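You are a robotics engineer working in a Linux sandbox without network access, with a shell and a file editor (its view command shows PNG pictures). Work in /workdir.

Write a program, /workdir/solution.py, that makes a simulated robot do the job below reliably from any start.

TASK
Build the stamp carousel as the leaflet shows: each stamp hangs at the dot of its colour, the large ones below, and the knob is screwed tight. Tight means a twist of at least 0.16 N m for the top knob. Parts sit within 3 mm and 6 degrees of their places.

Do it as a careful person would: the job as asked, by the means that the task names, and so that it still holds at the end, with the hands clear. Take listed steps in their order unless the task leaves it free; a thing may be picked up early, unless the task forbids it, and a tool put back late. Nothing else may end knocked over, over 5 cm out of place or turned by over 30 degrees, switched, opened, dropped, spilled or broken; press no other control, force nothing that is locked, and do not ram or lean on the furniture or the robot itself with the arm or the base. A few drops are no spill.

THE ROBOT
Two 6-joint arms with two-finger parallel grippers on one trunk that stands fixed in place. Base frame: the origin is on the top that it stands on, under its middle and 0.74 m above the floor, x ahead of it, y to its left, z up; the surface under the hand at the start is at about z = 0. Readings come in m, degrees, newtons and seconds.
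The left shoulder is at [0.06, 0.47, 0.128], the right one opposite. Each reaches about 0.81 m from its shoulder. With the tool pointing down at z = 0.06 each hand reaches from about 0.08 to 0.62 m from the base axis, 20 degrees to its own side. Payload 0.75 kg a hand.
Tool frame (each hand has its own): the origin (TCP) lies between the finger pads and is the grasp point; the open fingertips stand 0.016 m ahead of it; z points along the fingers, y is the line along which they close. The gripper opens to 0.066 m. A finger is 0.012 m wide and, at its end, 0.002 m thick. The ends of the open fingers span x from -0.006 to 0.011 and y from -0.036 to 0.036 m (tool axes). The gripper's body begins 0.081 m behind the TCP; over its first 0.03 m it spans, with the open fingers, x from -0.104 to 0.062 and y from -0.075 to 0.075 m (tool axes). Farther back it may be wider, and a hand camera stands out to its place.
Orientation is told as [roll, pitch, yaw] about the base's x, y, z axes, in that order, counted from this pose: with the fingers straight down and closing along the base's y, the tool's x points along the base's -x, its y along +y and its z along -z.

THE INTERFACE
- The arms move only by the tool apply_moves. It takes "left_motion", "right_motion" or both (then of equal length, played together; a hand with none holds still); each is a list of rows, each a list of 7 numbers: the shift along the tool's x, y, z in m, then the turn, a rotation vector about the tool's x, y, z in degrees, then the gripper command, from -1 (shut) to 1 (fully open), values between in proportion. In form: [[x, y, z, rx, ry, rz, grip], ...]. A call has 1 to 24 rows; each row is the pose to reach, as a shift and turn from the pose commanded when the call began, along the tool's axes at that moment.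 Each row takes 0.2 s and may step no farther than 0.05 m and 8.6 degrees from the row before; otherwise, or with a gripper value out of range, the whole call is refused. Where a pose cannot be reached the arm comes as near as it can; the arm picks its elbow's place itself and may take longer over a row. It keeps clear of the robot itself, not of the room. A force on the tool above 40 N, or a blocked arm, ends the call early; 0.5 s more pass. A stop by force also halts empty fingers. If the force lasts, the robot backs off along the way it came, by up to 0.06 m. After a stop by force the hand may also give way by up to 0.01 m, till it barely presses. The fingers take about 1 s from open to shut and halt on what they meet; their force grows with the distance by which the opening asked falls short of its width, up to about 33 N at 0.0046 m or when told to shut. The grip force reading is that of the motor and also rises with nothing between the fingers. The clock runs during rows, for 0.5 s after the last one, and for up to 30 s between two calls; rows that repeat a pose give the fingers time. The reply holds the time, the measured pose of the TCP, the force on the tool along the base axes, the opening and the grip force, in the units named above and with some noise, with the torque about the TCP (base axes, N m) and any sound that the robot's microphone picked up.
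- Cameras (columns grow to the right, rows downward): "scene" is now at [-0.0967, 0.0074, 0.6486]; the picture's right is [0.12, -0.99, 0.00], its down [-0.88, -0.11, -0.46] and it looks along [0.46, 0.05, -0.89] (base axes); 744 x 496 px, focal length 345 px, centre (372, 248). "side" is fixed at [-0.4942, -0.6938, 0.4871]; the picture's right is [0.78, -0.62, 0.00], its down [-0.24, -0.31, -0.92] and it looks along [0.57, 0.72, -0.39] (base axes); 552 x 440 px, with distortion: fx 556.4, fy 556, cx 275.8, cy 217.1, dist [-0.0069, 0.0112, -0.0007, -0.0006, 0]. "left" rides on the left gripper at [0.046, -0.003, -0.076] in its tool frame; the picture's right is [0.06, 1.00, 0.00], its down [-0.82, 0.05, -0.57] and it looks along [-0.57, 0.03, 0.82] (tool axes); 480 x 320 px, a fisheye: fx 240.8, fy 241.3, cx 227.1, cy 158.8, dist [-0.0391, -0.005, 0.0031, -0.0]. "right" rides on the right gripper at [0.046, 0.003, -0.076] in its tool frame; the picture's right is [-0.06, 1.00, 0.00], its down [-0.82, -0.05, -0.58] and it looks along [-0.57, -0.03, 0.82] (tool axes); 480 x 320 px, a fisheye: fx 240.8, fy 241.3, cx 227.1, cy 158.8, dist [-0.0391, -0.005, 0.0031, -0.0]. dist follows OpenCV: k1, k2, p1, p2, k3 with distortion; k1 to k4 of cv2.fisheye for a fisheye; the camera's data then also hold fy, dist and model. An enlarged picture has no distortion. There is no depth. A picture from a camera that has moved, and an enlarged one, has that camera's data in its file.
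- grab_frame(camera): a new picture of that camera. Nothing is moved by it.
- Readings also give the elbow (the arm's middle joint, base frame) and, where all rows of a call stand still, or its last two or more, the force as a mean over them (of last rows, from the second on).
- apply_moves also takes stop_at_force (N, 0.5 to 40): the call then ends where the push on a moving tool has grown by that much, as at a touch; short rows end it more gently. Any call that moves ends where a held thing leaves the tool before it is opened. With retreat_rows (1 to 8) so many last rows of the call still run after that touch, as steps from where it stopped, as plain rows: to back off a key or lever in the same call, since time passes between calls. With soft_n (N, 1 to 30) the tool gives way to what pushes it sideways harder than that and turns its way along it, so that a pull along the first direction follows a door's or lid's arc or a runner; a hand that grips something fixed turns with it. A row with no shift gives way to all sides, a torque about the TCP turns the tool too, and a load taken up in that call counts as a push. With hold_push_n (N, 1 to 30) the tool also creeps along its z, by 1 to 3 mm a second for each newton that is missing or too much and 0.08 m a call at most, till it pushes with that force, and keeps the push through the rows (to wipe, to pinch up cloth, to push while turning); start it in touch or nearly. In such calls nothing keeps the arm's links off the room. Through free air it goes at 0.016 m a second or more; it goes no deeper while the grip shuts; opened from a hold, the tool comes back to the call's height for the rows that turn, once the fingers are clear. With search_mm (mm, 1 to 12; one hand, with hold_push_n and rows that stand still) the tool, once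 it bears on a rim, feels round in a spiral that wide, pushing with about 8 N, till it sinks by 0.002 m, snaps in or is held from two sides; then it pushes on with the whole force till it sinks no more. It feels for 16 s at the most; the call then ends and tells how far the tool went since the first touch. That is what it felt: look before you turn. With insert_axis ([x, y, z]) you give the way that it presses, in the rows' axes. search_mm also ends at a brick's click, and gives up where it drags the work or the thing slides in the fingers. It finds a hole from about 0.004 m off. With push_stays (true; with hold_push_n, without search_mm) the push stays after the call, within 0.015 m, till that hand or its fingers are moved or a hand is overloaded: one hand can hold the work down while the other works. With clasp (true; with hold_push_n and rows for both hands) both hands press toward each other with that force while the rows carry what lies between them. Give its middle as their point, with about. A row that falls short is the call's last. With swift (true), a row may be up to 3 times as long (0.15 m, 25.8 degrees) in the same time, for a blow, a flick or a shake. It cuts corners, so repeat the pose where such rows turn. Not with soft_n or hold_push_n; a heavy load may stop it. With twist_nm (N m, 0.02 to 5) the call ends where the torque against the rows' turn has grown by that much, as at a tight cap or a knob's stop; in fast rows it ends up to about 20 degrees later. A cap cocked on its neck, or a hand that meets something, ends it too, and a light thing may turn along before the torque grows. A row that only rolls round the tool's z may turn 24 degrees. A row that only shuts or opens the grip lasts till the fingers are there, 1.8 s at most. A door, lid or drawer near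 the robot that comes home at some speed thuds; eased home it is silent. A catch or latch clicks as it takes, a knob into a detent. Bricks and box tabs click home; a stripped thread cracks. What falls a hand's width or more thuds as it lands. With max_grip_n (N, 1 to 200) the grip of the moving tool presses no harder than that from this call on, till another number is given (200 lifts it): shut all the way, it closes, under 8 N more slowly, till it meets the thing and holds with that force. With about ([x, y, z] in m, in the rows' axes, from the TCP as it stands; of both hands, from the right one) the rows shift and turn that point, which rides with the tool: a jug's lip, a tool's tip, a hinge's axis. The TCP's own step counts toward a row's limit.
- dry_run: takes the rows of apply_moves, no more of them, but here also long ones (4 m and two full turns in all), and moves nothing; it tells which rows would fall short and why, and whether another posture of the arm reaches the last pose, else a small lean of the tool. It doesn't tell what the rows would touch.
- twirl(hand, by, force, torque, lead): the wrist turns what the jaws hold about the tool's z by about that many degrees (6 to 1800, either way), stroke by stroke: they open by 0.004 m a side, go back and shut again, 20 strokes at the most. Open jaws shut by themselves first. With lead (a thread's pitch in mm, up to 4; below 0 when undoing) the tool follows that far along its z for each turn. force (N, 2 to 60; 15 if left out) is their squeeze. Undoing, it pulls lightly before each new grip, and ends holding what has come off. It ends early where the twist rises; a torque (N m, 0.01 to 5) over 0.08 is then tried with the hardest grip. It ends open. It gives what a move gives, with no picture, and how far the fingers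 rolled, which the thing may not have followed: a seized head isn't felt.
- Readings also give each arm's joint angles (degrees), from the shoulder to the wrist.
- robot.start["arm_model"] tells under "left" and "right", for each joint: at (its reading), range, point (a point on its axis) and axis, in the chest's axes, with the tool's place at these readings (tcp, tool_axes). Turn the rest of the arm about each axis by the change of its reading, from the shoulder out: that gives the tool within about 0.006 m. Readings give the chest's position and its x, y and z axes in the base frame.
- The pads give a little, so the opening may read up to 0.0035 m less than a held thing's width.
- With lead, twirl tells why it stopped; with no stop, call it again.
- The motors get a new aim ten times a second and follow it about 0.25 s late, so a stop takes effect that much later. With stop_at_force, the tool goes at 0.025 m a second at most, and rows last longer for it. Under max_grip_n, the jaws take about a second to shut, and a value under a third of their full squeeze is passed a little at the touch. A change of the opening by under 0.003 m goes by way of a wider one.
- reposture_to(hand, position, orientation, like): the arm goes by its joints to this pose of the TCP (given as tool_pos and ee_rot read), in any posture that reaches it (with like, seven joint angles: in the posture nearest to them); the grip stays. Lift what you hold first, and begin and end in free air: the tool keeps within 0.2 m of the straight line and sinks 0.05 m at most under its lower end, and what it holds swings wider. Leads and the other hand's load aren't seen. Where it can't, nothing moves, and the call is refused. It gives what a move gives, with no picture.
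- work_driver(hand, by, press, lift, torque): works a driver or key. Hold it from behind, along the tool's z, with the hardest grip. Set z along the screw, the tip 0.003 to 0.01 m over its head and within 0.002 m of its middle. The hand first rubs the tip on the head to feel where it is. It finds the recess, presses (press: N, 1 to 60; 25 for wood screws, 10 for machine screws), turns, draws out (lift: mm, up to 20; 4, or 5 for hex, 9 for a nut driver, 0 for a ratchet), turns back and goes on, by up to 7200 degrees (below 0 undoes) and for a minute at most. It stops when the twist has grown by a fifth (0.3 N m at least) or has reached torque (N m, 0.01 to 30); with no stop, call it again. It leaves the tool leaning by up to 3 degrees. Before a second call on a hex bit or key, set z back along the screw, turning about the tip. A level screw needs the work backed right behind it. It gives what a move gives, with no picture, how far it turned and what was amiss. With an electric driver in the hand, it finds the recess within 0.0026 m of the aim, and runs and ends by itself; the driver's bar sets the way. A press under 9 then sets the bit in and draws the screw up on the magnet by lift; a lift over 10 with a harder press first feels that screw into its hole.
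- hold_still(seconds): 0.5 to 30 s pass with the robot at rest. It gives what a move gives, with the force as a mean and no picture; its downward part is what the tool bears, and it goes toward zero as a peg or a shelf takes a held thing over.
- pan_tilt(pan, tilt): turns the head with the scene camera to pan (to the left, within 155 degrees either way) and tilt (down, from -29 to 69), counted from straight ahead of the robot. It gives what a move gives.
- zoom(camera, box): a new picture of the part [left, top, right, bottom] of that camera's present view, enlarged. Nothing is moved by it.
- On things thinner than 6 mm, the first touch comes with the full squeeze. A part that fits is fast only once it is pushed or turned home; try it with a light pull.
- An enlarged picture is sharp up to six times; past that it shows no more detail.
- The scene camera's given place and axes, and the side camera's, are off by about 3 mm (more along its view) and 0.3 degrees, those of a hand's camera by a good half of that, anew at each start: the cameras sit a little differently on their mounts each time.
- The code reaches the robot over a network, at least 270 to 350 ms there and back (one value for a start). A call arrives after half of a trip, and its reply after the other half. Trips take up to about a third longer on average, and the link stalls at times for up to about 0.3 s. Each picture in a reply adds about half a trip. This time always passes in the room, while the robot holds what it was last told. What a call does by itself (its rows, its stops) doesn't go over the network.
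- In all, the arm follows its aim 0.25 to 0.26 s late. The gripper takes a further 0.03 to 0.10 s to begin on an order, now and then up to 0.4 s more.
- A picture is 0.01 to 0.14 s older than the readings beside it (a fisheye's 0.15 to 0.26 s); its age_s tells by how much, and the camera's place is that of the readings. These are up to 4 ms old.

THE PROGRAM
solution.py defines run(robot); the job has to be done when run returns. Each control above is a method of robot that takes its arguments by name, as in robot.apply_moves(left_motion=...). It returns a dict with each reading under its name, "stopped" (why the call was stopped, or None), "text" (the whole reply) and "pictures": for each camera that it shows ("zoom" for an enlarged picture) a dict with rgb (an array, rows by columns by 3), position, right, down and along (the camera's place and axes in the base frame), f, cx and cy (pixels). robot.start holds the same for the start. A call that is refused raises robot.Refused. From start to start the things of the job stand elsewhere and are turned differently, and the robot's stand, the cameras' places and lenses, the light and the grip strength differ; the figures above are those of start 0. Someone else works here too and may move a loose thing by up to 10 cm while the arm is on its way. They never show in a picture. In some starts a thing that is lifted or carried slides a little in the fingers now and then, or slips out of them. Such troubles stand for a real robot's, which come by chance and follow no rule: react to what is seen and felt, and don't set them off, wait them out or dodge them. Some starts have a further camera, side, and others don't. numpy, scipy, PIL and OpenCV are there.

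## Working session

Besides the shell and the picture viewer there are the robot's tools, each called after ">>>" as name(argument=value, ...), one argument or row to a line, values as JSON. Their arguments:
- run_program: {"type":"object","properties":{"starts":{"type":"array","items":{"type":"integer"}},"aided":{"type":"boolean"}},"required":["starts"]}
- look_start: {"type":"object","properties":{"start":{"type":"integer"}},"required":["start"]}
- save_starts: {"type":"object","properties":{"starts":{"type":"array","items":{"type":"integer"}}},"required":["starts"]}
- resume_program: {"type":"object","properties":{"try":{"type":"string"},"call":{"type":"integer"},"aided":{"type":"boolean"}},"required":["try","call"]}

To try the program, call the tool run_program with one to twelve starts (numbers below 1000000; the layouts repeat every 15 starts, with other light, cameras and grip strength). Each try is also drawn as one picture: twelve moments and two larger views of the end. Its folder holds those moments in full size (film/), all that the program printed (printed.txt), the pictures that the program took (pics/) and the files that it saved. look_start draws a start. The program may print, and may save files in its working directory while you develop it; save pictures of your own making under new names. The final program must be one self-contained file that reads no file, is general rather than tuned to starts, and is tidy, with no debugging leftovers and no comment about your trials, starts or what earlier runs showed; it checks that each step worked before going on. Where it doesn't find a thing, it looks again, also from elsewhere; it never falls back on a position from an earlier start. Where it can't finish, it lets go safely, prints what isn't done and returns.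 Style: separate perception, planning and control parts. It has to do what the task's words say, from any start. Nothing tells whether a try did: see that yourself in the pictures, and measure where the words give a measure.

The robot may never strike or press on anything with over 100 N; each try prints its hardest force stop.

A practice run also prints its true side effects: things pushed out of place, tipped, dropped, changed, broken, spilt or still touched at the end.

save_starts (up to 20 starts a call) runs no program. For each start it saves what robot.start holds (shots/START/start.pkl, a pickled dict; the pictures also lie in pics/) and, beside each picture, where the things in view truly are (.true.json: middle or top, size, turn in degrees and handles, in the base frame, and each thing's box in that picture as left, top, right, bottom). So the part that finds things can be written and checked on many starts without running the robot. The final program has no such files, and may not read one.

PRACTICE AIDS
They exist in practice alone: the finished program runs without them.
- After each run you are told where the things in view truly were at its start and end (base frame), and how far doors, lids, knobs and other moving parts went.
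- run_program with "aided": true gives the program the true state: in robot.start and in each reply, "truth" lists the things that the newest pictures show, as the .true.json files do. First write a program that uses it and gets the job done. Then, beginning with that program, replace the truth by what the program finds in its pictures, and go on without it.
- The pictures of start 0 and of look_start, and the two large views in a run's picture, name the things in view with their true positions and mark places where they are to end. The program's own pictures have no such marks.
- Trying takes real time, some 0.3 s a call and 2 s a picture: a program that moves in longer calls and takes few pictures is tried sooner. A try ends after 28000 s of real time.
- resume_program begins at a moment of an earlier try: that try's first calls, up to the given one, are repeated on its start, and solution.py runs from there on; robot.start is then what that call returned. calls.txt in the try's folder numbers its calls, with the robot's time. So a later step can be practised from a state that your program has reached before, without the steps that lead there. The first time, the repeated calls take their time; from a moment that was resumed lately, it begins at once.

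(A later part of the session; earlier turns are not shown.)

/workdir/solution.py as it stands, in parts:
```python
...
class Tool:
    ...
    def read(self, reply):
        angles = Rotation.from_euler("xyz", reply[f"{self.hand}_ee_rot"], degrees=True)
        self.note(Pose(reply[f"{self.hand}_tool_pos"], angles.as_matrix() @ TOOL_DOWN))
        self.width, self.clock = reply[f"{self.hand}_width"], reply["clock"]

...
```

```bash
cd /workdir && sed -n 32,300p src/50_survey.py; sed -n 13,132p src/60_planning.py; sed -n 280,400p src/60_planning.py
```

```text
class Part(Frame):
    """A thing of the job: lost, loose on the table, held by a hand, or fitted to its bearer."""

    def __init__(self, table, kind, bearer=None, colour=None):
        super().__init__(table, Pose(), np.zeros((6, 6)))
        self.kind, self.shape, self.bearer = kind, kind.shape, bearer
        self.colour = colour or kind.colours[0]
        self.name = f"{colour} {kind.name}" if colour else kind.name
        self.lost = True

    @property
    def loose(self):
        return not self.lost and isinstance(self.parent, Anchor)

    @property
    def held(self):
        return isinstance(self.parent, Tool)

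    @property
    def fitted(self):
        return self.parent is self.bearer

    @property
    def standing(self):
        return self.pose.tilt < 40 * DEG

    @property
    def middle(self):
        return self.pose(self.shape.middle)

    @property
    def skin(self):
        return self.pose(self.shape.skin)

    @property
    def handle(self):
        """The point by which it is gripped."""
        return self.pose(UP * self.kind.grip_height * MM)

    @property
    def seat(self):
        """The pose in which it is to be let go."""
        if isinstance(self.bearer, Wheel):
            return self.bearer.pose @ Pose(self.bearer.hook(self))
        return self.bearer.pose @ Pose(UP * self.kind.seat * MM)

    @property
    def misfit(self):
        """How far its handle is from where it is to be let go."""
        return self.handle - self.seat(UP * self.kind.grip_height * MM)

    def sway(self, shift, angle):
        """Covariance of a shift, and a turn about the handle."""
        carry = carry_twist(self.handle, self.pose.p)
        return carry @ spread(shift, angle) @ carry.T

    def turn_over(self):
        """Counts the other end of a sleeve as its top."""
        self.local = self.local @ upside_down(2 * self.shape.middle[2])
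        self.loosen(spread(1, 1))


class Wheel(Part):
    """A wheel with the stamps that belong on it; dots tells each slot's colour."""

    def __init__(self, table, kind, bearer, stamp_kind):
        super().__init__(table, kind, bearer)
        self.stamps = [Part(table, stamp_kind, self, colour) for colour in stamp_kind.colours]
        self.dots, self.dots_known = list(stamp_kind.colours), False
        self.plate = self.shape.pieces["plate"]
        self.crept = set()

    def slot(self, stamp):
        """The direction of a stamp's slot in the wheel's frame."""
        return heading(2 * np.pi * self.dots.index(stamp.colour) / len(self.dots))

    def hook(self, stamp):
        """Where a stamp hangs, in the wheel's frame."""
        return self.slot(stamp) * self.plate.seat + UP * (self.plate.thick - HEAD_BOTTOM)

    def holds(self, stamp):
        """Whether a stamp hangs straight at the end of its slot."""
        return (stamp.fitted and stamp not in self.crept and norm(stamp.misfit[:2]) < 2.3 * MM
                and abs(stamp.misfit[2]) < 3 * MM and stamp.local.tilt < 4.5 * DEG)

    @property
    def due(self):
        return [stamp for stamp in self.stamps if not self.holds(stamp)]

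    def spin(self, angle):
        self.local = self.local @ Pose(R=turn(UP * angle))
        self.loosen(spread(0, [0, 0, 2 * bool(angle)]))

    def read_dots(self, view, outline):
        """Learns the dots' colours; later, tells from them whether it has spun by whole slots."""
        count = len(self.dots)
        unlike = np.zeros((count, count))
        for k in range(count):
            rim = self.pose(self.shape.pieces[f"dot{k}"].points)
            if (outline.names == f"dot{k}").sum() >= 0.9 * len(rim):
                seen = view.paint(rim, rim.mean(0))
                unlike[k] = [colour_gap(seen, name) for name in self.dots]
        if not self.dots_known:
            self.dots = [self.dots[k] for k in linear_sum_assignment(unlike)[1]]
            self.dots_known = True
            return False
        costs = np.array([np.trace(np.roll(unlike, -k, axis=1)) for k in range(count)])
        spun = int(np.argmin(costs)) if costs.min() < costs[0] - 0.25 else 0
        self.spin(-2 * np.pi * spun / count)
        return spun > 0


class World:
    """Everything that is known about the robot's hands, its cameras and the parts."""

    LEAST_MERIT = 0.58
    TILE = 0.16
    TILES = [np.array([x, y, 0.0]) for x in (0.11, -0.03, 0.36)
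             for y in (0, -0.24, 0.24, -0.48, 0.48)]

    def __init__(self, robot):
        self.belief = Belief()
        self.table = table = Anchor(self.belief, Pose())
        self.tools = {hand: Tool(self.belief, robot.start, hand) for hand in ("left", "right")}
        self.cameras = {hand: Camera(robot, hand, tool, spread(2, 0.2))
                        for hand, tool in self.tools.items()}
        head = Anchor(self.belief, View(robot.start["pictures"]["scene"]).pose)
        self.overhead = Camera(robot, "scene", head, spread([3, 3, 6], 0.35))
        self.fixtures = list(MAST)
        self.foot, self.leaflet = Part(table, FOOT), Part(table, LEAFLET)
        self.short_sleeve, self.long_sleeve, self.knob = (
            Part(table, kind, self.foot) for kind in (SHORT_SLEEVE, LONG_SLEEVE, KNOB))
        self.large_wheel = Wheel(table, LARGE_WHEEL, self.foot, LARGE_STAMP)
        self.small_wheel = Wheel(table, SMALL_WHEEL, self.foot, SMALL_STAMP)
        self.wheels = [self.large_wheel, self.small_wheel]
        self.parts = [frame for frame in self.belief.frames if isinstance(frame, Part)]
        self.kit = [part for part in self.parts if part is not self.leaflet]
        self.searched = False

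    @property
    def clock(self):
        return max(tool.clock for tool in self.tools.values())

    def solids(self, without=()):
        """(shape, pose) of the fixtures, the hands and the parts whose place is known."""
        hands = [(hand_shape(tool.width), tool.pose) for tool in self.tools.values()
                 if tool not in without]
        return self.fixtures + hands + [(part.shape, part.pose) for part in self.parts
                                        if not part.lost and part not in without]

    def lose(self, part):
        part.place(self.table, part.pose, np.zeros((6, 6)))
        part.lost, self.searched = True, False

    @property
    def missing(self):
        return [part for part in self.kit if part.lost]

    # -- following parts that are roughly where they are expected

    def screens(self, view, middle, size, without=()):
        """The solids that may hide some of a ball in a view."""
        tool = view.camera.parent
        solids = self.solids([tool, *without])
        if isinstance(tool, Tool):
            solids.append((Fingers(tool.width), tool.pose))
        ray = middle - view.pose.p
        return [(shape, pose) for shape, pose in solids
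                for other in [pose(shape.middle) - view.pose.p]
                if norm(other) - shape.size < norm(ray) + size
                and norm(unit(other) - unit(ray)) < size / norm(ray) + shape.size / norm(other)]

    def relate(self, view, frames, origin, size):
        """How frames move against the camera with the state's errors, and the doubt of that."""
        slopes = np.mean([f.slopes(origin) for f in frames], axis=0) - view.camera.slopes(origin)
        ray = origin - view.pose.p
        doubt = slopes @ self.belief.cov @ slopes.T + spread(0.2, 0.4 * MM / size / DEG)
        doubt[:3, :3] += np.outer(ray, ray) * (0.3 * MM / size) ** 2
        return slopes, doubt

    def accept(self, view, frames, fit, size):
        """Takes a fit into the belief."""
        slopes, before = self.relate(view, frames, fit.guess.p, size)
        after = np.linalg.inv(np.linalg.inv(before) + fit.info)
        step = after @ np.linalg.solve(fit.cov, fit.step)
        self.belief.correct(slopes, step, before, after)
        view.pose = view.camera.pose

    def sight(self, view, *parts, slack=None, least=0.55):
        """Fits parts to a view as one group; the fit, or None if they don't show there.

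        slack is a further doubt about a single part, tried if it shows poorly where it should be.
        """
        guess = Pose(np.mean([part.pose.p for part in parts], axis=0))
        middle = np.mean([part.middle for part in parts], axis=0)
        size = max(norm(part.middle - middle) + part.shape.size for part in parts)
        things = [(part.shape, part.pose + -guess.p) for part in parts]
        screens = self.screens(view, middle, size, parts)
        doubt = self.relate(view, parts, guess.p, size)[1]
        fit = fit_pose(view, things, guess, doubt, screens)
        strained = fit.step @ np.linalg.solve(doubt, fit.step) > 20
        if slack is not None and (fit.share < 0.85 or strained):
            other = fit_pose(view, things, guess, doubt + slack, screens, tries=5)
            if other.share >= max(least, fit.share + (-0.02 if strained else 0.08)):
                parts[0].loosen(slack)
                fit = other
        if fit.share < least or fit.support < (15 if parts[0].held else 25):
            return None
        self.accept(view, parts, fit, size)
        return fit

    def match(self, view, part, pose, cov, without=()):
        """Fits a part near a pose in a view, without taking it into the belief."""
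        screens = self.screens(view, pose(part.shape.middle), part.shape.size, [part, *without])
        return fit_pose(view, [(part.shape, Pose())], pose, cov, screens, tries=1)

    def best_turn(self, view, wheel, pose, cov):
        """Fits a wheel near a pose, however it is turned about its hub."""
        return max((self.match(view, wheel, pose @ stance, cov, wheel.stamps)
                    for stance in wheel.kind.stances), key=lambda fit: fit.support)

    def unseen(self, parts):
        """Those parts that the head should see at their places, and does not."""
        view = parts and self.overhead.view(np.vstack([part.skin for part in parts]), 0.01)
        fits = [self.match(view, part, part.pose, spread([2.5, 2.5, 2], 1)) for part in parts]
        return [part for part, fit in zip(parts, fits) if len(fit.outline) > 35 and fit.share < 0.6]

    def sight_wheel(self, view, wheel):
        """Follows a wheel on the post; whether it shows, turned about as expected."""
        wheel.loosen(spread(0.05, [0.4, 0.4, 1]))
        self.foot.loosen(spread([0.3, 0.3, 0], 0))
        fit = self.sight(view, wheel, slack=spread(0.1, [0.5, 0.5, 5]), least=0.5)
        return bool(fit) and not wheel.read_dots(view, fit.outline)

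    def measure_creep(self, wheel):
        """Notes the stamps that have crept outwards in their slots while the wheel was turned."""
        view = self.overhead.view(wheel.skin, 0.015)
        self.sight_wheel(view, wheel)
        for stamp in filter(wheel.holds, wheel.stamps):
            stamp.place(wheel, Pose(wheel.hook(stamp)), spread([2, 2, 0.1], 0.1))
            if self.sight(view, stamp) and stamp.misfit @ wheel.pose.R @ wheel.slot(stamp) > MM:
                wheel.crept.add(stamp)

    def review_carousel(self):
        """Finds the foot and the wheels on it again, after they may have been pushed or spun."""
        foot, view = self.foot, self.overhead.view(self.foot.skin, 0.04)
        foot.loosen(spread([1, 1, 0], 0))
        if not self.sight(view, foot, slack=spread([4, 4, 0], 0)):
            view = self.overhead.view(foot.skin, 0.12)
            self.sight(view, foot, *(part for part in self.kit if part.parent is foot),
                       slack=spread([40, 40, 0], 0), least=0.3)
        for wheel in reversed(self.wheels):
            if wheel.fitted:
                best = self.best_turn(view, wheel, wheel.pose, spread(2, [1, 1, 2]))
                wheel.spin(best.pose.yaw - wheel.pose.yaw)
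                wheel.read_dots(view, best.outline)
                self.sight_wheel(view, wheel)

    def sight_fingers(self, hand):
        """Finds how a hand's camera sits from the fingers in its picture."""
        tool = self.tools[hand]
        fingers = Fingers(tool.width)
        view = self.cameras[hand].view(tool.pose(fingers.edges(None)[0]), 3 * MM)
        fit = fit_pose(view, [(fingers, Pose())], tool.pose,
                       self.relate(view, [tool], tool.pose.p, 1.0)[1])
        if fit.share > 0.6:
            self.accept(view, [tool], fit, 1.0)
        return fit.share > 0.6

def opening_for(width):
    return min(width + 15 * MM, OPEN_WIDTH)


def carrying(hold, place, towards):
    """The tool's pose that has a part, held at hold, at a place, with the hand facing towards."""
    stood = hold.inv()
    spin = towards - bearing(np.cross(stood.R[:, 1], UP))
    return Pose(place.p, turn(swing(UP, place.axis)) @ turn(UP * spin)) @ stood


def joint_steps(chain, a, b, pitch, angle):
    """Even steps from joint angles a to b, that one included."""
    count = int(max(norm(chain.pose(a).p - chain.pose(b).p) / pitch, abs(b - a).max() / angle)) + 1
    return [a + (b - a) * (k + 1) / count for k in range(count)]


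class Planner:
    """Weighs poses and ways of one hand among the things as they now stand.

    A cost near 0 is comfortable; from UNFIT on, something would be hit or is out of reach.
    """

    ROOM_BEHIND = {"left": 0.165, "right": 0.27}
    BASE = Shape(plinth=Lathe([(109, 0), (109, 65)]), shoulder=Lathe([(73, 65), (73, 150)]),
                 motors=Lathe([(60, 150), (60, 180)]))
    FOREARM_RADIUS = 32 * MM

    def __init__(self, world, hand, width=None, load=None, hold=None, ignoring=(), margin=0.012):
        self.tool, self.margin = world.tools[hand], margin
        self.chain, self.room = self.tool.chain, self.ROOM_BEHIND[hand]
        self.solids = world.solids([self.tool, load, *ignoring])
        self.hand = hand_shape(width or self.tool.width).skin
        self.skin = self.hand
        if load is not None:
            self.hold = hold or load.local
            self.skin = np.vstack([self.hand, self.hold(load.shape.skin)])
        self.floor = (BOARD_TOP + 4 * MM) * (self.skin[:, 2] < -0.06)

    def facing(self, point):
        return bearing(point - self.chain.shoulder)

    def bearings(self, point):
        return self.facing(point) + np.arange(-120, 121, 15) * DEG

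    def strain(self, q):
        """The cost of nearing joint limits, straight joints, the room behind or barred postures."""
        slack = np.r_[np.minimum(q - self.chain.limits[:, 0], self.chain.limits[:, 1] - q),
                      q[4] - 10 * DEG, q[2] - self.chain.crook - 14 * DEG,
                      [norm(q - barred) - 2.5 * DEG for barred in self.tool.barred]] / (5 * DEG)
        behind = self.chain.upper * np.sin(-q[1]) * abs(np.sin(q[0]))
        return (np.maximum(1 - np.r_[slack, (self.room - behind) / 0.02 + 0.5], 0) ** 2).sum()

    def clearances(self, path):
        """How far the hand, its load and the forearm keep from things, at some joint angles."""
        points = np.vstack([self.tool.pose_at(q)(self.skin) for q in path])
        height = points[:, 2].reshape(len(path), -1) - self.floor
        forearm = np.vstack([np.linspace(*self.chain.links(q + self.tool.offsets)[2][2:4], 10)
                             for q in path])
        return np.min([gap.reshape(len(path), -1).min(1) for gap in (
            gaps(points, self.solids), 3 * height + 0.6 * self.margin,
            gaps(forearm, self.solids, 0.08) - self.FOREARM_RADIUS)], axis=0)

    def costs(self, path):
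        """The cost of each of some joint angles."""
        read_and_true = np.vstack([pose(self.hand) for q in path
                                   for pose in (self.chain.pose(q), self.tool.pose_at(q))])
        own = self.BASE.gap(read_and_true - flat(self.chain.shoulder)).reshape(len(path), -1).min(1)
        return UNFIT * (np.maximum(1 - self.clearances(path) / self.margin, 0) ** 2
                        + np.maximum(0.7 - own / 0.014, 0) ** 2 + [self.strain(q) for q in path])

    def cost(self, *poses):
        """The cost of taking some poses, with a liking for an unrolled wrist and a short reach."""
        path = [self.tool.joints(pose) for pose in poses]
        stretch = max(norm(flat(poses[0].p - self.chain.shoulder)) - 0.5, 0)
        return self.costs(path).max() + 0.5 * path[0][3] ** 2 + 0.3 * path[0][5] ** 2 + 6 * stretch

    def best_facing(self, *places):
        """The cost and the bearing with which the hand best has its load at some places."""
        return min((self.cost(*(carrying(self.hold, place, towards) for place in places)), towards)
                   for towards in self.bearings(places[0].p))

    def best_goal(self, goals):
        """The cost, bearing and point that suit best to stand the load at one of some goals."""
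        best = (np.inf, None, None)
        for dislike, point in sorted(goals, key=lambda goal: goal[0]):
            if dislike + 0.3 < best[0]:
                cost, towards = self.best_facing(Pose(point + UP * 2 * MM), Pose(point + HOVER))
                best = min(best, (cost + dislike, towards, point), key=lambda choice: choice[0])
        return best

    def route(self, goal):
        """Joint angles at the corners of the cheapest way to a pose, over what stands between."""
        def lifted(pose):
            out = unit(flat(pose.p - self.chain.shoulder))
            shifts = [UP * rise + out * away for rise in (0.025, 0.05, 0.08, 0.12, 0.18)
                      for away in (0, 0.04, -0.05)]
            return [self.tool.joints(pose + shift) for shift in [0 * UP, *shifts]]

        def length(a, b):
            return norm(self.chain.pose(a).p - self.chain.pose(b).p)

        def leg(a, b):
            costs = self.costs(joint_steps(self.chain, a, b, 0.011, 6 * DEG))
            return length(a, b) + 0.1 * costs.sum()

        ups, downs = lifted(self.tool.pose), lifted(goal)
        start, end = ups[0], downs[0]
        ups = [(leg(start, q), q) for q in ups]
        downs = [(leg(end, q), q) for q in downs]
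        best, least = None, np.inf
        for (first, a), (last, b) in sorted(itertools.product(ups, downs),
                                            key=lambda pair: pair[0][0] + pair[1][0]):
            if first + last + length(a, b) < least:
                cost = first + last + leg(a, b)
                if cost < least:
                    best, least = [a, b, end], cost
        return best




@dataclass
class Course:
    """The angle to which a stamp's slot is turned, and the hand's bearing there.

    On the way the hand is steady, or else is turning with the wheel to keep off the post.
    """

    release: float
    towards: float
    turning: bool

    def facing(self, angle):
        return self.towards + self.turning * (angle - self.release)


class Hanging:
    """Plans how a hand brings stamps to a wheel, turning it from one slot to the next.

    Its lists of costs are for the TURNS by which the wheel may be turned from how it stands.
    """

    TURNS = np.arange(0, 360, 2.5) * DEG
    ANGLES = np.arange(-110, 111, 5) * DEG
    LEAVING_ARC, ENTRY_ARC, TAKING_ARC = 56 * DEG, 71.5 * DEG, 110 * DEG
    CRANKING_COST = 3.0
    RAISED = 9 * MM

    def __init__(self, world, hand, wheel):
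        self.world, self.hand, self.wheel = world, hand, wheel
        self.station = bearing(world.tools[hand].chain.shoulder - wheel.pose.p)
        base = wheel.stamps[0].shape.pieces["base"].r.max()
        self.outside = wheel.plate.radius + base + 8 * MM

    def angle(self, stamp):
        """How far a stamp's slot is turned from the side that faces the arm."""
        return wrap(bearing(self.wheel.pose.R @ self.wheel.slot(stamp)) - self.station)

    def place(self, angle, radius, raised=RAISED):
        """A stamp's pose at an angle and radius, raised above the height at which it hangs."""
        level = Pose(self.wheel.pose.p, turn(swing(UP, self.wheel.pose.axis)))
        return level @ Pose(radius * heading(self.station + angle)
                            + UP * (self.wheel.plate.thick - HEAD_BOTTOM + raised))

    def crowding(self, stamp, *radii):
        """At each of the ANGLES, the cost of a stamp's nearness to things, at some radii."""
        solids = self.world.solids([stamp, *self.world.tools.values(), self.world.foot,
                                    *(part for part in self.world.kit if part.fitted)])
        rooms = [gaps(np.vstack([self.place(angle, radius)(stamp.shape.skin) for radius in radii]),
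                      solids).min() for angle in self.ANGLES]
        return UNFIT * np.maximum(1 - (np.array(rooms) - 0.003) / 0.009, 0) ** 2

    def by_turns(self, stamp, crowding, arc):
        angles = wrap(self.angle(stamp) + self.TURNS)
        costs = np.interp(angles, self.ANGLES, crowding) + angles ** 2
        return np.where(abs(angles) < arc, costs, np.inf)

    def entering(self, stamp):
        """The costs of bringing a stamp up to its slot."""
        crowding = self.crowding(stamp, self.outside, self.wheel.plate.radius)
        costs = self.by_turns(stamp, crowding, self.ENTRY_ARC)
        return np.where(costs < UNFIT, costs, np.inf)

    def taking_and_leaving(self, stamp):
        """The costs of leading a stamp in its slot round to the arm's side, and away from there."""
        crowding = self.crowding(stamp, self.wheel.plate.seat)
        worst = [crowding[self.ANGLES * (self.ANGLES - end) <= 0].max() for end in self.ANGLES]
        return [self.by_turns(stamp, worst, arc) for arc in (self.TAKING_ARC, self.LEAVING_ARC)]

    def efforts(self, due):
        """The costs of going on with each stamp; those not due serve to turn the wheel by.

        A stamp in hand comes first, toppled and lost ones last.
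        """
        efforts = {}
        for s in due:
            rank = [s.held, s.fitted, s.loose and s.standing, s.loose, True].index(True)
            costs = self.taking_and_leaving(s)[0] if s.fitted else self.entering(s)
            efforts[s] = 3 * UNFIT * rank + costs
        cranks = [(s, *self.taking_and_leaving(s)) for s in self.wheel.stamps if s not in due]
        for crank, taking, leaving in 3 * cranks:
            efforts[crank] = taking + self.CRANKING_COST + np.min(leaving + list(efforts.values()))
        return efforts

    def release_angle(self, stamp):
        """The angle to which to turn a stamp's slot so that the work can best go on."""
        later = [other for other in self.wheel.due if other is not stamp]
        if stamp in self.wheel.due and all(other.fitted for other in later):
            return self.angle(stamp)
        onward = np.min(list(self.efforts(later).values()), axis=0, initial=20 * UNFIT)
        best = np.argmin(self.taking_and_leaving(stamp)[1] + onward)
        return wrap(self.angle(stamp) + self.TURNS[best])

    def course(self, stamp, hold):
        """The best course for a stamp that is held at hold; a steady hand is liked best."""
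        def cost(course):
            poses = (carrying(hold, self.place(*stop), course.facing(stop[0])) for stop in stops)
            return planner.cost(*poses) + course.turning

        wheel, seat = self.wheel, self.wheel.plate.seat
        planner = Planner(self.world, self.hand, opening_for(stamp.kind.grip_width * MM),
                          ignoring=[wheel, *wheel.stamps])
        entry, release = self.angle(stamp), self.release_angle(stamp)
        arc = np.linspace(entry, release, 1 + int(abs(release - entry) / (12 * DEG)), False)
        stops = [(release, seat, 0), *((angle, seat) for angle in arc)]
        if not stamp.fitted:
            stops.append((entry, self.outside))
        return min((Course(release, towards, turning) for turning in (False, True)
                    for towards in planner.bearings(self.place(release, seat).p)), key=cost)
```

```bash
cd /workdir && cat mk && head -12 src/20_chain.py src/30_shapes.py src/40_views.py src/45_belief.py | grep -v "^$" | head -50; grep -n "^# [A-Z]" src/*.py; grep -n "#" src/*.py | grep -v "# ===\|^src/[0-9a-z_]*.py:[0-9]*:# [A-Z]"
```

```text
#!/bin/bash
cd /workdir; cat src/*.py $1 dev/hook.py > solution.py; python3 -m py_compile solution.py; date
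==> src/20_chain.py <==
class Chain:
    """Kinematics of one arm: waist, shoulder, elbow, forearm roll, wrist bend and wrist roll."""
    def __init__(self, start, hand):
        model = start["arm_model"][hand]
        shoulder, elbow, wrist = (np.array(model["point"][k]) for k in (1, 3, 5))
        self.shoulder = shoulder + start["chest position"]
        self.upper, self.fore = norm(elbow - shoulder), norm(wrist - elbow)
        self.hand = norm(model["tcp"] - wrist)
        ahead = np.cross(model["axis"][1], UP)
        self.crook = (np.arctan2((elbow - shoulder) @ ahead, (elbow - shoulder)[2])
                      - model["at"][1] * DEG)
==> src/30_shapes.py <==
# =============================================================================
# Perception: shapes and the edges that they show
# =============================================================================
def beyond(*excess):
    """Distance from a solid, given how far points lie outside it in square directions."""
    excess = np.array(excess)
    return norm(np.maximum(excess, 0), axis=0) + np.minimum(excess.max(0), 0)
def cylinder_gap(points, radius, low, high):
==> src/40_views.py <==
# =============================================================================
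# Perception: pictures, and fitting shapes to their edges
# =============================================================================
class View:
    """A picture with its lens, and the camera's pose (x right, y down, z ahead)."""
    def __init__(self, picture, camera=None):
        self.camera = camera
        self.rgb = np.ascontiguousarray(picture["rgb"], np.uint8)
        self.size = np.array(self.rgb.shape[1::-1])
==> src/45_belief.py <==
# =============================================================================
# Perception: one joint estimate of where cameras, hands and parts truly are
# =============================================================================
class Belief:
    """A Kalman filter over the small errors of all frames."""
    def __init__(self):
        self.cov = np.zeros((0, 0))
        self.frames = []
src/10_geometry.py:14:# Geometry
src/30_shapes.py:2:# Perception: shapes and the edges that they show
src/40_views.py:2:# Perception: pictures, and fitting shapes to their edges
src/45_belief.py:2:# Perception: one joint estimate of where cameras, hands and parts truly are
src/50_survey.py:2:# Perception: finding parts on the table
src/60_planning.py:2:# Planning: grasps, routes and the order of the stamps
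src/70_arm.py:2:# Control: one arm with its gripper and camera
src/75_handling.py:2:# Control: finding, taking and putting down parts
src/80_steps.py:2:# Control: the steps of the leaflet
src/40_views.py:195:    # The doubt splits into a shift of the whole outline and warps of it. All shifts are tried,
src/40_views.py:196:    # at several amounts of the largest warp.
src/50_survey.py:190:    # -- following parts that are roughly where they are expected
src/50_survey.py:301:    # -- finding parts that may be anywhere
src/75_handling.py:34:    # -- looking
src/75_handling.py:127:    # -- taking and putting down
```

```bash
cd /workdir && python3 - <<'E'
p='src/10_geometry.py'
s=open(p).read()
s='''"""Builds the stamp carousel in the leaflet's order, and screws its knob tight.

Perception fits the parts' shapes to edges in the pictures, and keeps one estimate of where the
parts, hands and cameras are. Planning picks grasps, routes and the order of the stamps from that
estimate. Control carries out each step, checks it, and looks again after a setback.
"""

'''+s
open(p,'w').write(s)
E
cat src/*.py > solution.py && python3 dev/lint.py; wc solution.py; tail -5 solution.py; cp solution.py old/solution_046.py; rm -rf old/src10; cp -r src old/src10
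```

```text
unused globals set()
attrs not defined ['Refused', 'T', 'add', 'all', 'any', 'append', 'apply_moves', 'as_euler', 'as_matrix', 'as_rotvec', 'astype', 'cholesky', 'discard', 'dry_run', 'from_euler', 'from_matrix', 'fromkeys', 'get', 'grab_frame', 'index', 'items', 'join', 'max', 'mean', 'min', 'norm', 'pan_tilt', 'pop', 'reposture_to', 'reshape', 'round', 'solve', 'sort', 'stop', 'sum', 'svd', 'tolist', 'values', 'zoom']
defs unused []
long []
  2621  13674 118691 solution.py
        self.report()


def run(robot):
    Job(robot).run()
```

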